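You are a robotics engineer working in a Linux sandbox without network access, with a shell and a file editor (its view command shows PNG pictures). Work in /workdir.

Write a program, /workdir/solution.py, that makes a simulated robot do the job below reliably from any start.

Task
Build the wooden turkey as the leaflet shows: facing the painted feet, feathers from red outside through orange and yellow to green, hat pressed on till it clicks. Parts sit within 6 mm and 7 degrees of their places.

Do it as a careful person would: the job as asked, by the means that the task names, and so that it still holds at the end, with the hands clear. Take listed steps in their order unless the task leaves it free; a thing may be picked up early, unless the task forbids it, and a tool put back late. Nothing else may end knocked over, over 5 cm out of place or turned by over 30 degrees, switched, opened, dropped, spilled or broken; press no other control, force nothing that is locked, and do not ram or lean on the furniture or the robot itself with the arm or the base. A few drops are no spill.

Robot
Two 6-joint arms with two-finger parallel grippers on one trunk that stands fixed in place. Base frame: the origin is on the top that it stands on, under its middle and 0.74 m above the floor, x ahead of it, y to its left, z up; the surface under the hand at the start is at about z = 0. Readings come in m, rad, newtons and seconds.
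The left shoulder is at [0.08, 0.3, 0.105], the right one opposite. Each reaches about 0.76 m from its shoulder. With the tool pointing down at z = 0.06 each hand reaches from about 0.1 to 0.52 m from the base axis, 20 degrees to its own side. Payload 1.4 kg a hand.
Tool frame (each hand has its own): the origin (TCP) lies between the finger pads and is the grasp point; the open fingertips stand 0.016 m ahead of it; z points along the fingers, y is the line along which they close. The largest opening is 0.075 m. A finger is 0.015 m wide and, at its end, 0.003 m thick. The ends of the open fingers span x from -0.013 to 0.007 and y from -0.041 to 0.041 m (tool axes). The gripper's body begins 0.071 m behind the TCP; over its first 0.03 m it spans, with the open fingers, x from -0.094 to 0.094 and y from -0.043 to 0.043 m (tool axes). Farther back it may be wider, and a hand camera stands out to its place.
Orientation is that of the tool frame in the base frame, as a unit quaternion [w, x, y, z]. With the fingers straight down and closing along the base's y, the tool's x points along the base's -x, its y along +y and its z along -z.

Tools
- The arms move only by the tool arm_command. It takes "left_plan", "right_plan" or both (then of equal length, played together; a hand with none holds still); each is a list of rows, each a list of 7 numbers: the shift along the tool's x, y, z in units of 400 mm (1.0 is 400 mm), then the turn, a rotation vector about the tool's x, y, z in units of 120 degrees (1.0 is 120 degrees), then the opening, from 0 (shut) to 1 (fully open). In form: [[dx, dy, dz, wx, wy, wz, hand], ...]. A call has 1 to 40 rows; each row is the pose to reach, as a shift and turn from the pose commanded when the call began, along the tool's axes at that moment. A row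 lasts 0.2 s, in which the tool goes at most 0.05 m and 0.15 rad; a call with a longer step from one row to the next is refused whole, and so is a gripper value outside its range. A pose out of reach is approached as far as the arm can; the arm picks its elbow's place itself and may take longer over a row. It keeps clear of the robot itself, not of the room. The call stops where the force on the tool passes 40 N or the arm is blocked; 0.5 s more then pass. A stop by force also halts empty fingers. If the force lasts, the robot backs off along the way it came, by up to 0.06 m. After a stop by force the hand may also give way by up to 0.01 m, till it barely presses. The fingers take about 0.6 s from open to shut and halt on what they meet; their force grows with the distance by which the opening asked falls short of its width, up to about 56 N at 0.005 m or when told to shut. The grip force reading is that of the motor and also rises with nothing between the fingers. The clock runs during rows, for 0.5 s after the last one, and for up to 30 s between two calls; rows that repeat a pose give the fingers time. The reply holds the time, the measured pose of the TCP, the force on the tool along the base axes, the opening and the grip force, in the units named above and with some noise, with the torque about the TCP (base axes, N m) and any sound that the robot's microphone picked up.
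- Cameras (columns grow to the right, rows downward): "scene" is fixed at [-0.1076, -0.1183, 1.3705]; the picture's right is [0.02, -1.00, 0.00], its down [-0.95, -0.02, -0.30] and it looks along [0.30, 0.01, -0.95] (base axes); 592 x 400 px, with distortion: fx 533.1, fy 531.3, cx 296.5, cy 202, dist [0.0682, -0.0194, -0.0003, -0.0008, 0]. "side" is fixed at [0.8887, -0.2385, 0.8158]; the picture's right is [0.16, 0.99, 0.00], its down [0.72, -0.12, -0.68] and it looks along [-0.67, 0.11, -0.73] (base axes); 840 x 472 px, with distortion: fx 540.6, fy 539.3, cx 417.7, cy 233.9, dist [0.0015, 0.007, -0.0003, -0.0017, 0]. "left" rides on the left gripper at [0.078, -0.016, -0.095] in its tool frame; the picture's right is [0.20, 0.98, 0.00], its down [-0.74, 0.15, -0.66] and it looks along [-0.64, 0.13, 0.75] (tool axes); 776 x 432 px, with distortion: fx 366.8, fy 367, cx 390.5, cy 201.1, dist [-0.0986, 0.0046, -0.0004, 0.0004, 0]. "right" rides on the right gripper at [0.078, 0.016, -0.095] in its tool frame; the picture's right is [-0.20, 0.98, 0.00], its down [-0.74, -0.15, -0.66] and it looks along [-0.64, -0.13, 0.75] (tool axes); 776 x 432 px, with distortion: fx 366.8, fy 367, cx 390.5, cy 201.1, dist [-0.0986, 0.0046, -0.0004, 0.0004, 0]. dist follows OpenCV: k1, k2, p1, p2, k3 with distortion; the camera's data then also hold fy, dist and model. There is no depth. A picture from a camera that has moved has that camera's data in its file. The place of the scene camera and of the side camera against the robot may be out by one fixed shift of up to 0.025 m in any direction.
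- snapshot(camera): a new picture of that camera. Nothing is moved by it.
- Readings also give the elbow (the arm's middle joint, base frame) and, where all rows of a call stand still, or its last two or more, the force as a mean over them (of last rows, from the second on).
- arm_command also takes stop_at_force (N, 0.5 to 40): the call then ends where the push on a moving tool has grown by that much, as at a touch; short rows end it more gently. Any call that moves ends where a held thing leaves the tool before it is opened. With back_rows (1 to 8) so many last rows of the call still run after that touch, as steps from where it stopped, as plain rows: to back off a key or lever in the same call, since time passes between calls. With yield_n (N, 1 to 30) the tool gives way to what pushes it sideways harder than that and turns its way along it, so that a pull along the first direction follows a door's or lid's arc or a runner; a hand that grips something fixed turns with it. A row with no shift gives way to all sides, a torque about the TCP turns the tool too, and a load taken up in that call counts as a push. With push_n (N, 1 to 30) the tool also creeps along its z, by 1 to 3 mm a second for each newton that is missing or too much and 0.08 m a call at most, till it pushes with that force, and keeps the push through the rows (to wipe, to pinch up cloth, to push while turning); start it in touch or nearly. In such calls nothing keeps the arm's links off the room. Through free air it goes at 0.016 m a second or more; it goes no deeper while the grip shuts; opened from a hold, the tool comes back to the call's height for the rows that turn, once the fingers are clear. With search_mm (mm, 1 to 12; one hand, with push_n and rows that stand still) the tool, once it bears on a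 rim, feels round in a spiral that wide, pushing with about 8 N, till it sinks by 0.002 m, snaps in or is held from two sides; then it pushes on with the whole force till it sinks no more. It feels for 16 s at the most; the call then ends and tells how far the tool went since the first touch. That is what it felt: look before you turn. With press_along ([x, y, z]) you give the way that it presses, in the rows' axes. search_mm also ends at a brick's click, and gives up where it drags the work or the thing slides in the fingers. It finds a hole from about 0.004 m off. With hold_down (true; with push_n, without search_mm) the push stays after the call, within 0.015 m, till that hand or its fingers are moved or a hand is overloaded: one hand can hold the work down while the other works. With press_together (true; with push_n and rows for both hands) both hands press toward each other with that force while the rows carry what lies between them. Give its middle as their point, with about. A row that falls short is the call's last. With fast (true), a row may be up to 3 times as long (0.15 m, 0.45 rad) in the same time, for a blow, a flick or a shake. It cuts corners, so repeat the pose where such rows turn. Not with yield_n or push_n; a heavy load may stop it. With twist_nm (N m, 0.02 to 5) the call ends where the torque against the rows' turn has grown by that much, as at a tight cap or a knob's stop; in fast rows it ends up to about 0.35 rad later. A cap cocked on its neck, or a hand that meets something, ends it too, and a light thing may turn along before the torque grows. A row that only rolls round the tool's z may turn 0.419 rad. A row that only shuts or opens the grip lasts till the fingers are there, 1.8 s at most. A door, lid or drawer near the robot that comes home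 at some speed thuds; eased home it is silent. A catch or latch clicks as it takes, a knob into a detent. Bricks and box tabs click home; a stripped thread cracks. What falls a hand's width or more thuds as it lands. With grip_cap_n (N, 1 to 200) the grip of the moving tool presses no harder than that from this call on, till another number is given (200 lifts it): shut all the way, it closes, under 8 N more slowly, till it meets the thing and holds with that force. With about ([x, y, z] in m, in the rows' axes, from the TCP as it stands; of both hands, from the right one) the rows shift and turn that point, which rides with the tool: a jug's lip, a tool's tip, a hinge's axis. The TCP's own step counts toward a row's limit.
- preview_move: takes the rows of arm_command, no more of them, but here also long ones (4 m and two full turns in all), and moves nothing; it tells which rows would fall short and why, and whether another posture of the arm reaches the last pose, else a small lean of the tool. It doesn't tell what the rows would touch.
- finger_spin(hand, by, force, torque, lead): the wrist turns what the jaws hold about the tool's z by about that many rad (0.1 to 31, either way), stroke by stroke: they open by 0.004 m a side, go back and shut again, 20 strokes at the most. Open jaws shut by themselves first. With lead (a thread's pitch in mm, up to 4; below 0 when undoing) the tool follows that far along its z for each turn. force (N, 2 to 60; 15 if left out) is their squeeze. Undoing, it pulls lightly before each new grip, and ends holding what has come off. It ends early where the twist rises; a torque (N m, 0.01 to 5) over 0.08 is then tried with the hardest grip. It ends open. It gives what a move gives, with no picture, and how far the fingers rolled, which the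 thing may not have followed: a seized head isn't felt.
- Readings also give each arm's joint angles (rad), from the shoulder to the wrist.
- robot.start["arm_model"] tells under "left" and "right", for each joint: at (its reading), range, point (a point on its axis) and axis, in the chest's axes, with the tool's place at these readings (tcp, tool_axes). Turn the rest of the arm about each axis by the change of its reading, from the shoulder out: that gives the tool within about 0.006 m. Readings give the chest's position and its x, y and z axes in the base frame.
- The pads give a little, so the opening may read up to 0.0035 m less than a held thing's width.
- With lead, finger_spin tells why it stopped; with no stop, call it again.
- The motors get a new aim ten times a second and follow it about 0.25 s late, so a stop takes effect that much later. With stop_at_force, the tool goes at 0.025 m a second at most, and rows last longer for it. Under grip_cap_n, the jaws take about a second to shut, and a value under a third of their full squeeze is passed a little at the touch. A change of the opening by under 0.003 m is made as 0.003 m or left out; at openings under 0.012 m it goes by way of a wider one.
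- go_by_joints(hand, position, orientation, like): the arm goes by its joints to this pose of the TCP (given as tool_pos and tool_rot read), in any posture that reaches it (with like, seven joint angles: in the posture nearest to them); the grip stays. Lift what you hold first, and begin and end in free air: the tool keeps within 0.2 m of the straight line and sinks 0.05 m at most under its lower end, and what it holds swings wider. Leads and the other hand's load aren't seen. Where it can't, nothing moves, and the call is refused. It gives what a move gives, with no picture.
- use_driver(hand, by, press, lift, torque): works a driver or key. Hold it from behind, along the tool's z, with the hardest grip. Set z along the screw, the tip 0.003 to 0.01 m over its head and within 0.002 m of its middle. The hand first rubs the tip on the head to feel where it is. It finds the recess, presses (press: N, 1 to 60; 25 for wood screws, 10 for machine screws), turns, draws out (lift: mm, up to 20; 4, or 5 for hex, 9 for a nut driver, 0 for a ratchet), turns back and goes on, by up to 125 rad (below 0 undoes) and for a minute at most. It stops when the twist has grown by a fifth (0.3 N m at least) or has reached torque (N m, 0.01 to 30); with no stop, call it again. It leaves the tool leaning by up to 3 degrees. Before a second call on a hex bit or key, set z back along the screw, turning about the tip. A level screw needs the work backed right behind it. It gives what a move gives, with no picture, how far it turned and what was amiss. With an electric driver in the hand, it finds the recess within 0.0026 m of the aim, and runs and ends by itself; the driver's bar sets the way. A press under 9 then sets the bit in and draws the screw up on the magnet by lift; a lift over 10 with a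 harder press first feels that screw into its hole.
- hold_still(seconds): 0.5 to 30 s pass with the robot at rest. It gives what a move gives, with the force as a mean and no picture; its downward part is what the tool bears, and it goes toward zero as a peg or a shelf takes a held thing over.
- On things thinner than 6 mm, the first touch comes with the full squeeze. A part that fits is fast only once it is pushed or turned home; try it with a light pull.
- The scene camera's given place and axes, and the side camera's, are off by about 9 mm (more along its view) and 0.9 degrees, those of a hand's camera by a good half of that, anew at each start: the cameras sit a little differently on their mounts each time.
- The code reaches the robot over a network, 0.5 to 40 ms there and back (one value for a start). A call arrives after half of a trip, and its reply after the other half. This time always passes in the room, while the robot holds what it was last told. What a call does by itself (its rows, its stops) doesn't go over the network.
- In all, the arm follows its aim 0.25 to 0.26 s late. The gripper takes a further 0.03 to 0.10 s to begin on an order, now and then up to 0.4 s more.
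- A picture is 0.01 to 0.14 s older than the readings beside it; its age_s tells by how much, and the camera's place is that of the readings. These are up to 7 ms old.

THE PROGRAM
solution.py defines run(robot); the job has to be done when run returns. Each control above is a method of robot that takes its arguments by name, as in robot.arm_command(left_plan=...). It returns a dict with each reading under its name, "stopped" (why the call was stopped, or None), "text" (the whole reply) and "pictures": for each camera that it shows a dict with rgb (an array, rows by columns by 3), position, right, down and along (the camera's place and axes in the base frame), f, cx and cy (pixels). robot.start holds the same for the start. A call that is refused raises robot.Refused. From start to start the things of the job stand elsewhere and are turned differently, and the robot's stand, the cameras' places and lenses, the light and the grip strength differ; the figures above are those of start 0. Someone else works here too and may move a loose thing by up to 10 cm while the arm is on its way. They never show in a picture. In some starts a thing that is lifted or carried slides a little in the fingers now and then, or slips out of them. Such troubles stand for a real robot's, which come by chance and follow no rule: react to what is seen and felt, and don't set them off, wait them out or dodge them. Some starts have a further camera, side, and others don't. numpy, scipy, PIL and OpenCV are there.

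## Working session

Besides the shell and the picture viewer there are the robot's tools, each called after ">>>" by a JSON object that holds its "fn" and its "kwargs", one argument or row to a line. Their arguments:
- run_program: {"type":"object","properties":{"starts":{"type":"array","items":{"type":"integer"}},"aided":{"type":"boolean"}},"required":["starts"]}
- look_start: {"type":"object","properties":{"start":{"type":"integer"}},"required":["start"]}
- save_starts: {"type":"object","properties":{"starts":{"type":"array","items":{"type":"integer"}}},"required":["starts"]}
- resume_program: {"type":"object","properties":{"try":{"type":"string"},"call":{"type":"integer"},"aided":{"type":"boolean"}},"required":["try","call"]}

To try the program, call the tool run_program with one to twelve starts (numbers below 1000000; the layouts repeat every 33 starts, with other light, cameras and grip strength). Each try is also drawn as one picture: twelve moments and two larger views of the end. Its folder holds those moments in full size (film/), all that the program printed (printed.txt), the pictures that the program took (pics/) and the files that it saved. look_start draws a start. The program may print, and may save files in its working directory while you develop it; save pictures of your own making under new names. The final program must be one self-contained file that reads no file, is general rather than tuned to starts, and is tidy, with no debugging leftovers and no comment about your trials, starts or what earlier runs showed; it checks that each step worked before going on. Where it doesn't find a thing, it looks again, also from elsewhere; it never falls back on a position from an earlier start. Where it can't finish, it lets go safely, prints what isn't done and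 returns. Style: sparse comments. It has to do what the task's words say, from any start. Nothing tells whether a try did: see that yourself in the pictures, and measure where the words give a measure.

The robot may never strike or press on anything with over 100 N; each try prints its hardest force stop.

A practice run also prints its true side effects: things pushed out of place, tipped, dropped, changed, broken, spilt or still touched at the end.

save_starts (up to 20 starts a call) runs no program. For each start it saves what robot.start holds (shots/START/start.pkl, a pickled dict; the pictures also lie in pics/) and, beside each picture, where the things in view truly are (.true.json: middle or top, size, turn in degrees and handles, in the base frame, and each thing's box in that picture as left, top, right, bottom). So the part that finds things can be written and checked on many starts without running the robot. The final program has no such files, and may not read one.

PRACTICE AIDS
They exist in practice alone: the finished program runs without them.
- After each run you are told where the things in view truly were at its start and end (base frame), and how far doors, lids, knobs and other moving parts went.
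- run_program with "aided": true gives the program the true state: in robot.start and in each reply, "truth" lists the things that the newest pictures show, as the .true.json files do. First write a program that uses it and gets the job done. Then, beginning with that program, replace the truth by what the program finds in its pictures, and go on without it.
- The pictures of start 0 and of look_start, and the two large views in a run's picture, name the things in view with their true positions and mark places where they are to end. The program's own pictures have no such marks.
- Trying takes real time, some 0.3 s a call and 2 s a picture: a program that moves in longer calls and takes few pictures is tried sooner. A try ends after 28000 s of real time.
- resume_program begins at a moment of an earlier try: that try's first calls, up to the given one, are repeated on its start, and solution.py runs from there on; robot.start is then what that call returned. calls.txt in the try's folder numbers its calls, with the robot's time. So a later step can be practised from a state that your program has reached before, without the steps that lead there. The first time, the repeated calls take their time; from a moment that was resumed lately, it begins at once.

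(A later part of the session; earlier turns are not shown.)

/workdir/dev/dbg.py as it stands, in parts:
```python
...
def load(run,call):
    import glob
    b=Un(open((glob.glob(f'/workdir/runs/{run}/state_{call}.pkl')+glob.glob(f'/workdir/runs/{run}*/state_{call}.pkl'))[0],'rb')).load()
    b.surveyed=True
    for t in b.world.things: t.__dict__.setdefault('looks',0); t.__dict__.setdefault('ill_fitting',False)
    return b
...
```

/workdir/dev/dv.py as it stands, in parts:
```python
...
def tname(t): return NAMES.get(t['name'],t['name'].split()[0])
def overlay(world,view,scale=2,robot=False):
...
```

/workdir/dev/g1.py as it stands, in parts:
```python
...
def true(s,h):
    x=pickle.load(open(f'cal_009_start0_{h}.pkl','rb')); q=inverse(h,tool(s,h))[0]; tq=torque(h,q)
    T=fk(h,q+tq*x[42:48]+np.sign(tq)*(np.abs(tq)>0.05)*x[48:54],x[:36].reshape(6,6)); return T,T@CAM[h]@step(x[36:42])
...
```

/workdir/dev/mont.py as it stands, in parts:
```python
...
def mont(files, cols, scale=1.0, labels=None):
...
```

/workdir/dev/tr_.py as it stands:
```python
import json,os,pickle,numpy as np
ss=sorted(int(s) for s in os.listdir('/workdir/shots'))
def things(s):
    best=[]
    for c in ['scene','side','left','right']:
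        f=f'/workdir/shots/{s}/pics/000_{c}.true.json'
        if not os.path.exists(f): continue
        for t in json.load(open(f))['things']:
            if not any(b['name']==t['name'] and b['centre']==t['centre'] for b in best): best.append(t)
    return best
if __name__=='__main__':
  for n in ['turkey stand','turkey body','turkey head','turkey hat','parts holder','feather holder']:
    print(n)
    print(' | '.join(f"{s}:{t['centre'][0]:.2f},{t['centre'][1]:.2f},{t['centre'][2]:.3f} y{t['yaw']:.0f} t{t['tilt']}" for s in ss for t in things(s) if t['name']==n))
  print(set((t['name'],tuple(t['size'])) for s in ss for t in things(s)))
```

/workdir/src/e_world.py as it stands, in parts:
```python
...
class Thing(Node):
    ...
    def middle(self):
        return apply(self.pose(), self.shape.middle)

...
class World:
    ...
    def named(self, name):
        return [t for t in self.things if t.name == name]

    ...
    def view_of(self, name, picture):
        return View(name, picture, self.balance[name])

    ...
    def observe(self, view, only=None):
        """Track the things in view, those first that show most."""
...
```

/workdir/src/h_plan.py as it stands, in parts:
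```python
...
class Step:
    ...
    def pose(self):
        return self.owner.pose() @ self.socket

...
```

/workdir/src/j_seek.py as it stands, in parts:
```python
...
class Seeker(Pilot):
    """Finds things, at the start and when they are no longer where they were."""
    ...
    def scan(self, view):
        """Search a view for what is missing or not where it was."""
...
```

```bash
cd /workdir; python3 - <<'E'
import json,glob,os,pickle
import numpy as np
for n in (0,33,5,41):
    f=sorted(glob.glob(f'shots/{n}/pics/*scene*.true.json'))[0]
    j=json.load(open(f)); j=j if isinstance(j,list) else j.get('things',j)
    print(n,[(t['name'],np.round(t.get('centre',[0]),2).tolist()) for t in j])
E
cat dev/mont.py; ls shots/33/pics; ls runs | tail -12; cat dev/p1.py | head -50
```

```text
0 [('turkey stand', [0.33, -0.11, 0.01]), ('tail block', [0.46, -0.46, 0.07]), ('turkey body', [0.2, -0.43, 0.05]), ('turkey wing', [0.32, -0.43, 0.03]), ('turkey wing', [0.31, -0.54, 0.03]), ('turkey head', [0.15, -0.49, 0.01]), ('red feather', [0.24, 0.2, 0.08]), ('orange feather', [0.35, 0.23, 0.08]), ('yellow feather', [0.28, 0.09, 0.08]), ('green feather', [0.25, 0.24, 0.08]), ('yellow feather', [0.33, 0.18, 0.08]), ('orange feather', [0.21, 0.15, 0.08]), ('red feather', [0.3, 0.13, 0.08]), ('turkey hat', [0.17, -0.15, 0.02]), ('feather holder', [0.27, 0.18, 0.01]), ('parts holder', [0.39, -0.49, 0.01])]
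33 [('turkey stand', [0.33, -0.11, 0.01]), ('tail block', [0.46, -0.46, 0.07]), ('turkey body', [0.2, -0.43, 0.05]), ('turkey wing', [0.32, -0.43, 0.03]), ('turkey wing', [0.31, -0.54, 0.03]), ('turkey head', [0.15, -0.49, 0.01]), ('red feather', [0.24, 0.2, 0.08]), ('orange feather', [0.35, 0.23, 0.08]), ('yellow feather', [0.28, 0.09, 0.08]), ('green feather', [0.25, 0.24, 0.08]), ('yellow feather', [0.33, 0.18, 0.08]), ('orange feather', [0.21, 0.15, 0.08]), ('red feather', [0.3, 0.13, 0.08]), ('turkey hat', [0.17, -0.15, 0.02]), ('feather holder', [0.27, 0.18, 0.01]), ('parts holder', [0.39, -0.49, 0.01])]
5 [('turkey stand', [0.34, -0.22, 0.01]), ('tail block', [0.37, -0.5, 0.07]), ('turkey body', [0.1, -0.57, 0.05]), ('turkey wing', [0.22, -0.49, 0.03]), ('turkey wing', [0.22, -0.6, 0.03]), ('turkey head', [0.28, -0.37, 0.01]), ('red feather', [0.18, 0.09, 0.08]), ('orange feather', [0.28, 0.17, 0.08]), ('yellow feather', [0.27, 0.01, 0.08]), ('green feather', [0.18, 0.15, 0.08]), ('yellow feather', [0.27, 0.12, 0.08]), ('orange feather', [0.18, 0.04, 0.08]), ('red feather', [0.27, 0.06, 0.08]), ('turkey hat', [0.16, -0.18, 0.02]), ('turkey leaflet', [0.58, -0.16, 0.13]), ('feather holder', [0.23, 0.09, 0.01])]
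41 [('turkey stand', [0.35, -0.09, 0.01]), ('tail block', [0.43, -0.36, 0.07]), ('turkey body', [0.38, -0.59, 0.05]), ('turkey wing', [0.28, -0.35, 0.03]), ('turkey wing', [0.28, -0.46, 0.03]), ('turkey head', [0.61, -0.46, 0.01]), ('red feather', [0.37, 0.21, 0.08]), ('orange feather', [0.46, 0.3, 0.08]), ('yellow feather', [0.46, 0.13, 0.08]), ('green feather', [0.37, 0.26, 0.08]), ('yellow feather', [0.46, 0.24, 0.08]), ('orange feather', [0.37, 0.16, 0.08]), ('red feather', [0.46, 0.19, 0.08]), ('turkey hat', [0.24, 0.17, 0.02]), ('feather holder', [0.41, 0.21, 0.01]), ('parts holder', [0.35, -0.4, 0.01])]
import cv2, numpy as np, sys, glob
def mont(files, cols, scale=1.0, labels=None):
    ims=[cv2.imread(f) if isinstance(f,str) else f for f in files]
    ims=[cv2.resize(i,None,fx=scale,fy=scale,interpolation=cv2.INTER_CUBIC if scale>1 else cv2.INTER_AREA) for i in ims]
    h=max(i.shape[0] for i in ims); w=max(i.shape[1] for i in ims)
    rows=(len(ims)+cols-1)//cols
    out=np.zeros((rows*h,cols*w,3),np.uint8)
    for k,i in enumerate(ims):
        r,c=divmod(k,cols); out[r*h:r*h+i.shape[0],c*w:c*w+i.shape[1]]=i
        if labels: cv2.putText(out,str(labels[k]),(c*w+4,r*h+18),0,0.6,(0,255,255),2)
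    return out
000_left.json
000_left.png
000_left.true.json
000_right.json
000_right.png
000_right.true.json
000_scene.json
000_scene.png
000_scene.true.json
000_side.json
000_side.png
000_side.true.json
035_start22
035_start23
035_start24
036_start20
037_start33
037_start34
037_start35
037_start36
037_start37
037_start38
037_start39
037_start41
from dv import *
from h_plan import *
import tr_
def true_world(s):
    S=pickle.load(open(f'/workdir/shots/{s}/start.pkl','rb')); w=World(S); T=tr_.things(s)
    for u in T:
        t=[t for t in w.named(tname(u)) if not t.found][0]
        R=rot(Z*rad(u['yaw']))
        if u['tilt']>30: R=R@rot(X*rad(-90 if t.name=='head' and u['tilt']>88 else u['tilt']))
        t.reset(None,pose(u['centre'],R)@pose(-t.shape.middle),spread(1,1)); t.found=True
    if not w.named('rack')[0].found:
        t=w.named('rack')[0]; t.reset(None,w.named('tail')[0].pose()@inv(at(-40,75,26)),spread(1,1)); t.found=True
    if not w.named('quiver')[0].found:
        t=w.named('quiver')[0]; g=w.named('green')[0].pose(); t.reset(None,g@inv(at(-54,-42,21)),spread(1,1)); t.found=True
    if not w.named('leaflet')[0].found:
        t=w.named('leaflet')[0]; c=w.named('stand')[0].middle(); t.reset(None,pose([max(0.6,c[0]+0.27),c[1],0],rot(-Z*rad(90))),spread(1,1)); t.found=True
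    for t in w.things:
        if t.name in('tail','wing'): t.rebase(w.named('rack')[0]); t.socket=t.local
        if t.name in FEATHERS: t.rebase(w.named('quiver')[0]); t.socket=t.local
    for h,a in w.arms.items(): a.read(forward(h,PARKED),PARKED)
    return w
def head(s,w):
    st=w.named('stand')[0].pose(); return f'{s:2d} ({st[0,3]:.2f},{st[1,3]:.2f},{math.degrees(math.atan2(st[1,0],st[0,0])):4.0f})'
if __name__=='__main__':
  for s in map(int,sys.argv[1:]) if len(sys.argv)>1 else tr_.ss:
    w=true_world(s); t0=time.time(); line=head(s,w); placed=[]
    for st in build_steps(w):
        t=[t for t in w.named(st.name) if t not in placed][0]
        site=Site(t,st.pose(),True,True); out=[]
        for h in HANDS:
            hs=holds(w,site,h,t.kind.grasps); out.append(f'{len(hs)}'+(f'/{hs[0].cost:.1f}' if hs else ''))
        line+=f' {st.name[:2]}:'+(','.join(out) if out!=['0','0'] else 'NONE')
        t.reset(st.owner,st.socket,t.play()); placed.append(t)
    print(line,f'{time.time()-t0:.0f}s',flush=True)
```

```bash
cd /workdir; dev/stub; cat > dev/u1.py <<'E'
import os; os.environ['OMP_NUM_THREADS']=os.environ['OPENBLAS_NUM_THREADS']='1'
from dv import *
from j_seek import *
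import glob,json
cv2.setNumThreads(1)
class R:
    def __init__(s,S): s.start=S
def boot(n):
    S=pickle.load(open(f'/workdir/shots/{n}/start.pkl','rb')); b=Seeker(R(S)); w=b.world; views={}
    for c in b.fixed_cameras:
        v=views[c]=w.view_of(c,S['pictures'][c]); b.seen=w.observe(v); b.scan(v)
    return b,views,S
def truth(n):
    out={}
    for f in sorted(glob.glob(f'/workdir/shots/{n}/pics/*.true.json')):
        j=json.load(open(f)); j=j if isinstance(j,list) else j.get('things',j)
        for t in j: out[(t['name'],tuple(np.round(t['centre'],3)))]=t
    return list(out.values())
if __name__=='__main__':
  for n in map(int,sys.argv[1:]):
    t0=time.time(); b,views,S=boot(n); w=b.world; L=w.named('leaflet')[0]; T=truth(n)
    line=f'{n:2d} {"".join(c[1] for c in views)} '
    if L.found:
        P=L.pose(); line+=f'leaflet {L.middle()*1000} {math.degrees(math.atan2(P[1,0],P[0,0])):.0f} '
        for c,v in views.items(): f=w.fit(v,L); line+=f'({f.support*100:.0f}/{f.painted*100:.0f},{f.size:.0f})'
    line+=' true '+str([(np.array(t['centre'])*1000,t['yaw']) for t in T if 'leaflet' in t['name']])
    line+=' stand '+str(w.things[0].middle()*1000)
    bad=[]
    for t in w.things:
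        c=[u for u in T if tname(u)==t.name]
        if t.found and c and t.name!='leaflet':
            d=min(np.linalg.norm(t.middle()-u['centre']) for u in c)
            if d>0.05: bad.append(f'{t.name}{d*1000:.0f}')
    print(line,'missing',[t.name for t in w.things if not t.found],'BAD' if bad else '',*bad,f'{time.time()-t0:.0f}s',flush=True)
    cv2.imwrite(f'/tmp/u1_{n}.jpg',mont([overlay(w,v,1) for v in views.values()],2))
E
cd dev; A=$(ls ../shots | sort -n | awk 'NR%2==1' | xargs); B=$(ls ../shots | sort -n | awk 'NR%2==0' | xargs); (timeout 560 python3 u1.py $A > /tmp/u1a.txt 2>&1 &) ; timeout 560 python3 u1.py $B > /tmp/u1b.txt 2>&1; sleep 5; cat /tmp/u1a.txt /tmp/u1b.txt | sort -n | cut -c1-230
```

```text
 0 ci leaflet [671.4 -95.4 132.5] -89 (76/74,157)(51/48,181) true [] stand [ 337.3 -100.6   13. ] missing []  9s
 1 ci leaflet [ 693.4 -283.2  132.5] -91 (82/77,169)(82/72,185) true [] stand [ 409.2 -152.3   12.8] missing []  9s
 2 ci leaflet [636.3 -20.8 132.5] -85 (69/68,139)(21/1,97) true [] stand [ 378.4 -134.9   12.9] missing []  9s
 3 ci leaflet [ 677.6 -169.6  132.5] -95 (69/67,162)(44/39,171) true [] stand [ 250.8 -164.3   12.9] missing []  10s
 4 ci leaflet [636.  -40.  132.5] -91 (71/70,178)(56/51,97) true [] stand [ 351.8 -189.9   13.1] missing ['hat']  10s
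 5 ci leaflet [ 574.3 -147.4  132.5] -91 (88/86,159)(56/52,99) true [(array([ 576., -160.,  133.]), -91.0)] stand [ 340.  -213.9   13. ] missing ['hat']  10s
 6 ci leaflet [ 681.9 -155.1  132.5] -84 (78/78,174)(46/44,106) true [] stand [ 380.3 -154.1   13. ] missing []  8s
 8 ci leaflet [ 642.6 -114.8  132.5] -88 (71/69,186)(28/4,94) true [] stand [370.8 -98.3  12.9] missing []  9s
 9 ci leaflet [ 586.3 -139.9  132.5] -88 (77/72,161)(70/69,124) true [(array([ 582., -143.,  133.]), -88.0)] stand [ 308.7 -172.6   13. ] missing ['hat']  8s
10 ci leaflet [ 679.  -212.1  132.5] -92 (91/90,162)(70/65,96) true [(array([ 674., -216.,  133.]), -91.0)] stand [ 373.8 -173.7   13.1] missing []  9s
11 ci leaflet [ 667.5 -124.6  132.5] -96 (72/72,185)(35/30,168) true [] stand [ 380.6 -210.7   13. ] missing []  8s
12 ci leaflet [ 678.8 -107.9  132.6] -90 (62/62,191)(54/45,172) true [] stand [ 361.9 -132.5   12.8] missing []  8s
13 ci leaflet [ 629.5 -174.2  132.5] -87 (99/99,187)(63/60,161) true [] stand [ 332.6 -170.2   13. ] missing ['wing']  8s
14 ci leaflet [650.3 -39.3 132.5] -89 (68/67,134)(67/66,88) true [] stand [200.4 -55.8  12.9] missing ['orange']  8s
15 ci leaflet [699.7 -92.4 132.5] -90 (99/99,166)(64/62,78) true [] stand [432.7 -60.8  13.2] missing ['hat', 'orange', 'yellow'] BAD green1262 9s
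16 ci leaflet [683.3  12.1 132.5] -88 (78/76,165)(47/46,127) true [] stand [241.5 -99.6  13. ] missing ['red', 'red', 'orange', 'yellow'] BAD hat279 8s
17 ci leaflet [615.6 -36.4 132.5] -89 (74/74,183)(53/41,165) true [] stand [ 271.9 -174.1   12.9] missing ['head']  10s
18 ci leaflet [670.  -72.6 132.5] -95 (72/71,182)(17/5,94) true [] stand [248.9 -61.1  12.9] missing []  11s
20 ci leaflet [ 643.  -167.6  132.5] -84 (73/73,168)(82/76,94) true [(array([ 604., -177.,  133.]), -83.0)] stand [ 291.5 -144.9   13. ] missing []  8s
21 ci  true [] stand [ 300.6 -125.9   12.9] missing ['leaflet', 'wing']  10s
22 ci leaflet [669.6 -87.1 132.5] -80 (77/74,151)(46/36,166) true [] stand [ 344.1 -130.3   12.7] missing ['wing', 'wing']  9s
23 ci leaflet [ 650.4 -256.3  132.5] -90 (78/76,167)(92/85,128) true [(array([ 621., -263.,  133.]), -90.0)] stand [ 329.8 -158.4   13.2] missing ['hat']  9s
24 ci leaflet [ 610.1 -152.9  132.5] -82 (70/65,158)(57/57,119) true [(array([ 579., -170.,  133.]), -82.0)] stand [ 318.1 -231.6   13. ] missing ['hat', 'orange']  8s
25 ci  true [(array([676., 244., 133.]), -90.0)] stand [419.4 229.3  12.9] missing ['leaflet']  8s
27 ci leaflet [ 617.6 -319.8  132.5] -85 (77/76,166)(48/46,122) true [] stand [ 337.7 -234.3   12.9] missing []  9s
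28 ci leaflet [ 631.  -260.4  132.5] -89 (76/75,168)(53/49,175) true [(array([ 614., -257.,  133.]), -89.0)] stand [ 343.1 -181.1   13.1] missing []  8s
29 ci leaflet [643.6 298.9 132.5] -88 (79/77,141)(44/44,41) true [(array([615., 306., 133.]), -89.0)] stand [335.1 261.8  13. ] missing ['hat']  9s
30 ci leaflet [645.6  15.1 132.5] -84 (75/73,198)(5/4,94) true [] stand [246.6  30.5  12.8] missing ['hat']  10s
33 ci leaflet [ 215.8 -565.4  132.5] -90 (1/0,96)(67/67,107) true [] stand [ 315.8 -106.7   13. ] missing ['wing']  12s
34 ci leaflet [ 703.  -298.6  132.5] -89 (77/77,170)(55/51,104) true [] stand [ 416.2 -175.6   12.8] missing ['hat']  8s
35 ci leaflet [656.4  -4.3 132.6] -85 (79/76,185)(68/68,120) true [] stand [ 381.8 -118.8   13. ] missing []  11s
36 ci leaflet [ 666.5 -153.9  132.5] -94 (75/74,189)(54/54,161) true [] stand [ 240.6 -152.6   12.9] missing []  10s
37 ci leaflet [655.6 -66.3 132.5] -90 (66/63,155)(63/62,115) true [] stand [ 351.8 -221.8   13. ] missing ['wing', 'head', 'hat']  11s
38 ci leaflet [ 587.4 -165.7  132.5] -92 (79/77,164)(60/59,121) true [(array([ 576., -160.,  133.]), -91.0)] stand [ 334.4 -229.6   13. ] missing []  8s
39 ci leaflet [ 677.5 -174.2  132.5] -84 (76/75,157)(47/47,129) true [] stand [ 356.6 -177.2   13.2] missing []  8s
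40 ci leaflet [649.3 144.2 132.4] -91 (74/73,197)(29/26,116) true [] stand [187.9   5.5  13. ] missing []  8s
41 ci leaflet [642.8 -89.7 132.5] -88 (71/69,185)(13/0,92) true [] stand [370.6 -74.1  13. ] missing ['rack', 'tail', 'wing', 'wing', 'hat', 'green', 'red'] BAD quiver549 red156 orange120 yellow116 orange162 yellow221 11s
42 ci leaflet [ 594.7 -160.   132.5] -88 (77/75,142)(62/61,109) true [(array([ 582., -143.,  133.]), -88.0)] stand [ 320.4 -193.1   13. ] missing []  8s
43 ci leaflet [ 701.4 -202.5  132.5] -92 (70/67,171)(62/54,172) true [(array([ 674., -216.,  133.]), -91.0)] stand [ 371.3 -164.7   13. ] missing []  11s
44 ci leaflet [ 638.3 -106.5  132.5] -96 (73/72,182)(24/0,94) true [] stand [ 351.  -192.2   12.9] missing ['hat']  8s
45 ci leaflet [ 688.  -117.7  132.5] -91 (99/99,162)(55/45,177) true [] stand [ 388.7 -140.2   13. ] missing []  9s
46 ci  true [] stand [ 315.1 -180.    13. ] missing ['leaflet', 'wing']  8s
47 ci leaflet [652.4 -57.1 132.5] -90 (86/86,205)(42/25,40) true [] stand [223.6 -66.3  13. ] missing ['wing', 'orange']  10s
48 ci leaflet [ 706.7 -107.4  132.5] -90 (85/85,202)(52/51,108) true [] stand [439.8 -74.6  13.1] missing ['wing']  10s
49 ci leaflet [691.7   9.2 132.5] -88 (69/69,162)(72/71,122) true [] stand [ 229.8 -105.5   13. ] missing ['green', 'red', 'orange', 'yellow']  8s
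50 ci leaflet [656.9 -41.6 132.5] -88 (64/63,126)(88/58,104) true [] stand [ 294.  -185.    12.9] missing []  8s
52 ci leaflet [676.7  73.9 132.5] -87 (74/73,159)(48/45,177) true [] stand [183.5  49.5  12.8] missing []  7s
```

```bash
cd /workdir/dev; python3 -c "
from mont import *
cv2.imwrite('/tmp/m.jpg',mont([f'/tmp/u1_{n}.jpg' for n in (33,21,25)],1,1.0,[33,21,25]))
cv2.imwrite('/tmp/m2.jpg',mont([f'/tmp/u1_{n}.jpg' for n in (46,41,15)],1,1.0,[46,41,15]))"; cat ../src/d_vision.py
```

```text
from c_kit import *

# ---------------------------------------------------------------- pictures

# Per paint, against the table's grey: log(R/G) and log(G/B), the direction in which they vary, their spread
# along and across it, log brightness and its spread.
COLOURS = np.array([
    [0.00, 0.00, 60, 0.05, 0.03, -0.15, 0.40],
    [-0.04, -0.06, 55, 0.06, 0.035, -0.90, 0.28],
    [0.21, 0.11, 42, 0.07, 0.03, -0.50, 0.35],
    [0.15, 0.30, 62, 0.06, 0.03, -0.05, 0.38],
    [0.30, 0.24, 60, 0.09, 0.035, -0.55, 0.38],
    [0.32, 0.36, 68, 0.09, 0.035, -0.20, 0.38],
    [0.04, 0.09, 62, 0.07, 0.03, 0.10, 0.38],
    [0.82, 0.08, 8, 0.22, 0.09, -0.70, 0.45],
    [0.55, 0.64, 60, 0.15, 0.06, -0.45, 0.42],
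    [0.19, 0.90, 85, 0.21, 0.06, -0.35, 0.42],
    [-0.20, 0.42, 115, 0.14, 0.10, -0.55, 0.42],
    [0.00, -0.02, 60, 0.05, 0.03, 0.35, 0.22]])


def colour_table():
    u, v, light = np.meshgrid(np.linspace(-0.8, 1.8, 105), np.linspace(-0.6, 2.0, 105), np.linspace(-2, 1, 16), indexing="ij")
    odds = []
    for cu, cv, direction, along, across, level, shading in COLOURS:
        d = math.cos(rad(direction)), math.sin(rad(direction))
        a, b = (u - cu) * d[0] + (v - cv) * d[1], (v - cv) * d[0] - (u - cu) * d[1]
        odds.append((1 + ((a / along) ** 2 + (b / across) ** 2 + ((light - level) / shading) ** 2) / 6) ** -4.5)
    odds = np.array(odds).reshape(len(COLOURS), -1)
    return (odds / (0.35 * odds.sum(0) + 0.65 * odds.max(0) + 0.002)).astype(np.float32)


COLOUR_TABLE = colour_table()
MODEL_ERROR = 0.0003


class View:
    """One picture, with its lens and maps of how well each pixel fits each paint."""

    def __init__(self, name, picture, balance):
        self.name = name
        self.rgb = picture["rgb"].astype(np.float32)
        self.height, self.width = self.rgb.shape[:2]
        self.f = np.array([picture["f"], picture.get("fy", picture["f"])])
        self.centre = np.array([picture["cx"], picture["cy"]])
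        self.dist = np.asarray(picture.get("dist", np.zeros(5)), float)
        axes = np.column_stack([picture["right"], picture["down"], picture["along"]])
        self.given = pose(picture["position"], Rotation.from_matrix(axes).as_matrix())
        log = np.log(cv2.GaussianBlur(self.rgb, (0, 0), 0.7) + 10)
        u, v, light = log[..., 0] - log[..., 1], log[..., 1] - log[..., 2], log.mean(-1)
        plain = ((np.hypot(u - 0.05, v - 0.05) < 0.17) & (light > 4.3))[::4, ::4]
        if plain.sum() > 200:
            balance += plain.mean() * np.array([np.median(m[::4, ::4][plain]) for m in (u, v, light)] + [1])
        u0, v0, light0 = balance[:3] / balance[3]
        cells = [np.clip(np.rint((m - low) / size), 0, top).astype(np.int32)
                 for m, low, size, top in ((u, u0 - 0.8, 0.025, 104), (v, v0 - 0.6, 0.025, 104), (light, light0 - 2, 0.2, 15))]
        self.cell = (cells[0] * 105 + cells[1]) * 16 + cells[2]
        self.light, self.warmth = light, u + v - np.float32(u0 + v0)
        self.cache = {}

    def layer(self, index, blur=0):
        if (index, blur) not in self.cache:
            if blur:
                self.cache[index, blur] = cv2.GaussianBlur(self.layer(index), (0, 0), blur)
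            else:
                self.cache[index, blur] = self.light * 2.5 if index == LIGHT else COLOUR_TABLE[index][self.cell]
        return self.cache[index, blur]

    def bend(self, xy):
        k1, k2, p1, p2, k3 = self.dist
        x, y = xy[..., 0], xy[..., 1]
        r2 = np.minimum(x * x + y * y, 2.5)
        g = 1 + r2 * (k1 + r2 * (k2 + r2 * k3))
        return np.stack([x * g + 2 * p1 * x * y + p2 * (r2 + 2 * x * x), y * g + 2 * p2 * x * y + p1 * (r2 + 2 * y * y)], -1)

    def pixel(self, points):
        return self.bend(points[..., :2] / np.maximum(points[..., 2:], 1e-3)) * self.f + self.centre

    def ray(self, pixels):
        goal = (np.asarray(pixels, float) - self.centre) / self.f
        xy = goal.copy()
        for _ in range(14):
            xy += goal - self.bend(xy)
        return np.concatenate([xy, np.ones(xy.shape[:-1] + (1,))], -1)

    def inside(self, pixels, border=3):
        return ((pixels >= border) & (pixels <= [self.width - 1 - border, self.height - 1 - border])).all(-1)

    @staticmethod
    def read(image, pixels):
        flat = pixels.reshape(len(pixels), -1, 2).astype(np.float32)
        out = cv2.remap(image, flat, None, cv2.INTER_LINEAR, borderMode=cv2.BORDER_REPLICATE)
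        return out.reshape(pixels.shape[:-1] + image.shape[2:])


def cast(rays, scene):
    """For rays from the camera (z = 1): depth and paint of the first solid hit. scene lists (shape, pose in the camera)."""
    depth, paint = np.full(len(rays), np.inf), np.full(len(rays), -1)
    dirs = unit(rays)
    for shape, T in scene:
        for solid in shape.solids:
            c = T[:3, :3] @ solid.middle + T[:3, 3]
            near = np.flatnonzero(c @ c - np.maximum(dirs @ c, 0) ** 2 < solid.radius ** 2)
            if not len(near):
                continue
            normals = solid.normals @ T[:3, :3].T
            slope = rays[near] @ normals.T
            t = (normals @ T[:3, 3] - solid.offsets) / np.where(np.abs(slope) < 1e-9, 1e-9, slope)
            enter = np.where(slope < 0, t, -np.inf).max(1)
            hit = (enter < np.where(slope >= 0, t, np.inf).min(1)) & (enter > 0) & (enter < depth[near])
            depth[near[hit]], paint[near[hit]] = enter[hit], solid.paint
    return depth, paint


class Outline:
    """The edge samples of one shape that a view should show."""

    def __init__(self, view, shape, T, others):
        self.view, self.made, self.paint = view, T, shape.solids[0].paint
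        eye = inv(T)[:3, 3]
        sight = unit(eye - shape.points)
        front1, front2 = (shape.n1 * sight).sum(1), (shape.n2 * sight).sum(1)
        rim = (front1 > 0) != (front2 > 0)
        P = apply(T, shape.points)
        px = view.pixel(P)
        along = view.pixel(P + shape.tangent @ T[:3, :3].T) - px
        keep = rim | ((front1 > 0) & (shape.kind == SHARP)) | ((front1 > 0.2) & (shape.kind == MARK))
        keep &= (P[:, 2] > 0.02) & view.inside(px)
        length = np.linalg.norm(along, axis=1)
        keep &= shape.rank * np.clip(length[keep].sum() / 250, 2.0, 5.0) < length
        i = np.flatnonzero(keep)
        if not len(i):
            self.index, self.weight = i, np.zeros(0)
            return
        P, px, rim, kind = P[i], px[i], rim[i], shape.kind[i]
        self.coarse = math.hypot(1, MODEL_ERROR * view.f[0] / np.median(P[:, 2]))
        normal = unit(along[i][:, ::-1] * [1, -1])
        w1, w2 = (((view.pixel(P + w[i] @ T[:3, :3].T) - px) * normal).sum(1) for w in (shape.w1, shape.w2))
        normal *= np.where(np.where(front1[i] > front2[i], w1, w2) > 0, -1, 1)[:, None]
        wide = np.minimum(np.abs(w1), np.abs(w2))
        keep = rim | (wide > np.where(kind == MARK, 2.0, 3.5))
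        slack = 0.0015 + 4 * P[:, 2] / view.f[0]
        depth, behind = cast(np.concatenate([view.ray(px + 2.5 * normal), P / P[:, 2:]]), others + [(shape, T)])
        (outer, own), inner = depth.reshape(2, -1), cast(view.ray(px - 2.5 * normal), others)[0]
        keep &= (own > P[:, 2] - 0.0006) & (outer > P[:, 2] - 2 * slack) & (inner > P[:, 2] - 3 * slack)
        same = behind[:len(i)] == shape.paint[i]
        keep &= ~(same & (kind != MARK) & (np.abs(outer - P[:, 2]) < slack) & (rim | (wide < 5)))
        i = i[keep]
        self.index, self.points, self.tangent = i, shape.points[i], unit(shape.tangent[i])
        self.normal, self.marks = normal[keep], kind[keep] == MARK
        self.vague = (kind != MARK)[keep] & (same | ~rim)[keep]
        self.layer = np.where(self.vague, LIGHT, shape.paint[i])
        self.sign = np.where(self.marks, shape.tone[i], 1)
        self.weight = np.where(self.vague, 0.3, 1.0)

    def __len__(self):
        return len(self.index)

    def pixels(self, T):
        return self.view.pixel(apply(T, self.points))

    def contrast(self, pixels, reach, blur=0, rows=slice(None)):
        """How much each sample's two sides differ as they should, for pixels of shape (samples, ..., 2)."""
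        out = np.zeros(pixels.shape[:-1], np.float32)
        layers, lift = self.layer[rows], (-1,) + (1,) * (pixels.ndim - 2)
        offset = (self.normal[rows] * reach).reshape(lift + (2,))
        for layer in np.unique(layers):
            k = layers == layer
            image = self.view.layer(layer, blur)
            out[k] = self.view.read(image, pixels[k] - offset[k]) - self.view.read(image, pixels[k] + offset[k])
        out = np.where(self.vague[rows].reshape(lift), np.abs(out), out * self.sign[rows].reshape(lift))
        return np.clip(out, -0.5, 1) * self.view.inside(pixels, 1)

    def measure(self, T, blur):
        """Find each sample's edge along its normal. Keeps the rays of what was found, and a weight for each."""
        view, blur = self.view, blur * self.coarse
        reach = int(2 * blur + 3)
        steps = np.arange(-reach, reach + 0.1, 0.5)
        px = self.pixels(T)
        line = px[:, None] + steps[:, None] * self.normal[:, None]
        side = (self.normal[:, ::-1] * [1, -1])[:, None]
        rgb = sum(view.read(view.rgb, line + s * side) for s in (-2, -1, 0, 1, 2)) / 5
        rgb = cv2.blur(rgb, (2, 1), anchor=(0, 0))
        slope = rgb[:, 2:-1] - rgb[:, :-3]
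        mean = cv2.blur(rgb, (13, 1))[:, 1:-2]
        shade = (slope * unit(mean)).sum(-1)
        strength = np.sqrt(np.maximum(3 * (slope ** 2).sum(-1) - 2.5 * shade ** 2, 0))
        steps, line = steps[1:-2] + 0.25, line[:, 1:-2] + 0.25 * self.normal[:, None]
        peak = np.zeros(strength.shape, bool)
        peak[:, 1:-1] = (strength[:, 1:-1] >= strength[:, :-2]) & (strength[:, 1:-1] > strength[:, 2:])
        crisp = np.minimum(strength / (0.1 * mean.mean(-1) + 3), 1.5)
        contrast = self.contrast(line, 1.8)
        quality = peak * crisp * np.clip(0.25 + 1.5 * contrast, 0, 1)
        best = np.clip((quality * np.exp(-0.5 * (steps / blur) ** 2)).argmax(1), 1, len(steps) - 2)
        k = np.arange(len(best))
        a, b, c = (strength[k, best + d] for d in (-1, 0, 1))
        shift = steps[best] + 0.5 * np.clip((a - c) / (2 * (a - 2 * b + c) - 1e-6), -0.5, 0.5)
        self.found = view.ray(px + shift[:, None] * self.normal)
        self.quality = np.clip((quality[k, best] - 0.1) * 2, 0, 1) * view.inside(px)
        self.painted = contrast[k, best] > 0.05

    def residuals(self, T):
        """Distances in pixels from the found edges, and their derivatives by a step of T in the shape's own axes."""
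        P, R = apply(T, self.points), T[:3, :3]
        plane = np.cross(P, self.tangent @ R.T)
        plane /= np.linalg.norm(plane[:, :2], axis=1, keepdims=True) + 1e-12
        plane *= np.sign((plane[:, :2] * self.normal).sum(1))[:, None] * self.view.f[0]
        pull = plane @ R / P[:, 2:]
        return (plane * self.found).sum(1), np.hstack([pull, np.cross(self.points, pull)])

    def normal_equations(self, T, blur):
        """Information and pull for a step of T; a swelling of the whole outline is allowed for."""
        r, J = self.residuals(T)
        w = self.quality * self.weight / (1 + (r / (0.6 * blur * self.coarse)) ** 2) ** 2
        w *= 1 / 0.5 ** 2 / (1 + w.sum() / 50)
        J = np.column_stack([J, ~self.vague])
        H, b = J.T @ (J * w[:, None]), J.T @ (w * r)
        share = H[:6, 6] / (H[6, 6] + 1 / 0.25 ** 2)
        return H[:6, :6] - np.outer(share, H[6, :6]), b[:6] - share * b[6]

    def motion(self, T):
        """Derivatives of the samples' pixels by a step of T, shape (samples, 2, 6)."""
        base = self.pixels(T)
        return np.stack([(self.pixels(T @ step(d)) - base) / 1e-5 for d in np.eye(6) * 1e-5], -1)

    def support(self, T):
        """The shares of the samples that lie on an edge, and on one with the right paint."""
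        self.measure(T, 1.2)
        self.hits = (np.abs(self.residuals(T)[0]) < 1.2 * self.coarse) & (self.quality > 0.2)
        return [float(hits @ self.weight / self.weight.sum()) for hits in (self.hits, self.hits & self.painted)]


def search(outline, T, modes, rng):
    """The normal vector z for which the outline at T @ step(modes @ z) fits the picture best, and how far it may stray in pixels."""
    rows = np.flatnonzero(rng.random(len(outline)) < 220 / len(outline))
    base, flow = outline.pixels(T)[rows], outline.motion(T)[rows] @ modes
    across = (flow * outline.normal[rows][:, :, None]).sum(1)
    _, sizes, axes = np.linalg.svd(across / math.sqrt(len(rows)), full_matrices=False)
    count = int((sizes > 0.6).sum())
    if count == 0:
        return np.zeros(6), sizes[0]
    sizes, axes = sizes[:count], axes[:count]
    flow = (flow @ axes.T).astype(np.float32)
    weight = outline.weight[rows] / outline.weight[rows].sum()
    crowd = rng.normal(size=(600 if sizes[0] > 3 else 200, count)) * 1.3
    crowd[0] = 0
    for reach in (12, 8, 5, 3.5, 2.5, 1.8, 1.8):
        if reach > max(2.0, sizes[0]):
            continue
        pixels = base[:, None] + np.swapaxes(flow @ crowd.T.astype(np.float32), 1, 2)
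        score = weight @ outline.contrast(pixels, reach, round(reach / 2) if reach > 2 else 0, rows) - 0.005 * (crowd ** 2).sum(1)
        best, size = crowd[np.argsort(-score)[:24]], len(crowd) * 2 // 3 if len(crowd) > 450 else len(crowd) - 24
        jitter = np.minimum(0.6 * reach / sizes, 0.7) * rng.uniform(0.2, 1.2, (size, 1))
        crowd = np.concatenate([best, best[rng.integers(0, 24, size) ** 2 // 24] + rng.normal(size=(size, count)) * jitter])
    return crowd[0] @ axes, sizes[0]


class Fit:
    """Where a shape shows in a view, near the pose T (in the camera) with covariance S."""

    def __init__(self, view, shape, T, S, others, rng):
        self.support = self.painted = self.size = self.stray = 0.0
        modes, guess = root(S), T
        outline = Outline(view, shape, T, others)
        if outline.weight.sum() < 10:
            return
        z, self.stray = search(outline, T, modes, rng)
        for blur in (2.0, 1.3, 1.0):
            T = guess @ step(modes @ z)
            if np.abs(outline.pixels(T) - outline.pixels(outline.made)).max() > 2.5:
                outline = Outline(view, shape, T, others)
                if outline.weight.sum() < 10:
                    return
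            outline.measure(T, blur)
            for _ in range(3):
                self.information, pull = outline.normal_equations(guess @ step(modes @ z), blur)
                z = z + np.linalg.solve(np.eye(6) + modes.T @ self.information @ modes, modes.T @ pull - z)
        self.pose = guess @ step(modes @ z)
        self.pull = outline.normal_equations(self.pose, 1.0)[1]
        self.outline, self.surprise = outline, float(z @ z)
        self.size, (self.support, self.painted) = outline.weight.sum(), outline.support(self.pose)

    def absent(self):
        """Are the edges missing, and not just faint against a like colour?"""
        if self.size <= 35 or self.support > 0.45:
            return False
        outline = self.outline
        inner = outline.view.read(outline.view.layer(outline.paint), outline.pixels(self.pose) - 2.5 * outline.normal)
        return self.support < 0.15 or outline.weight @ ((inner < 0.15) & ~(outline.hits | outline.vague | outline.marks)) > 0.1 * self.size

    def good(self, least=0.58):
        stray = min(self.stray, 20)
        return (self.support > max(least, 0.55 + 0.01 * stray) and self.painted > 0.25 + 0.015 * stray
                and self.support * self.size > 10 + 2.5 * stray)
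```

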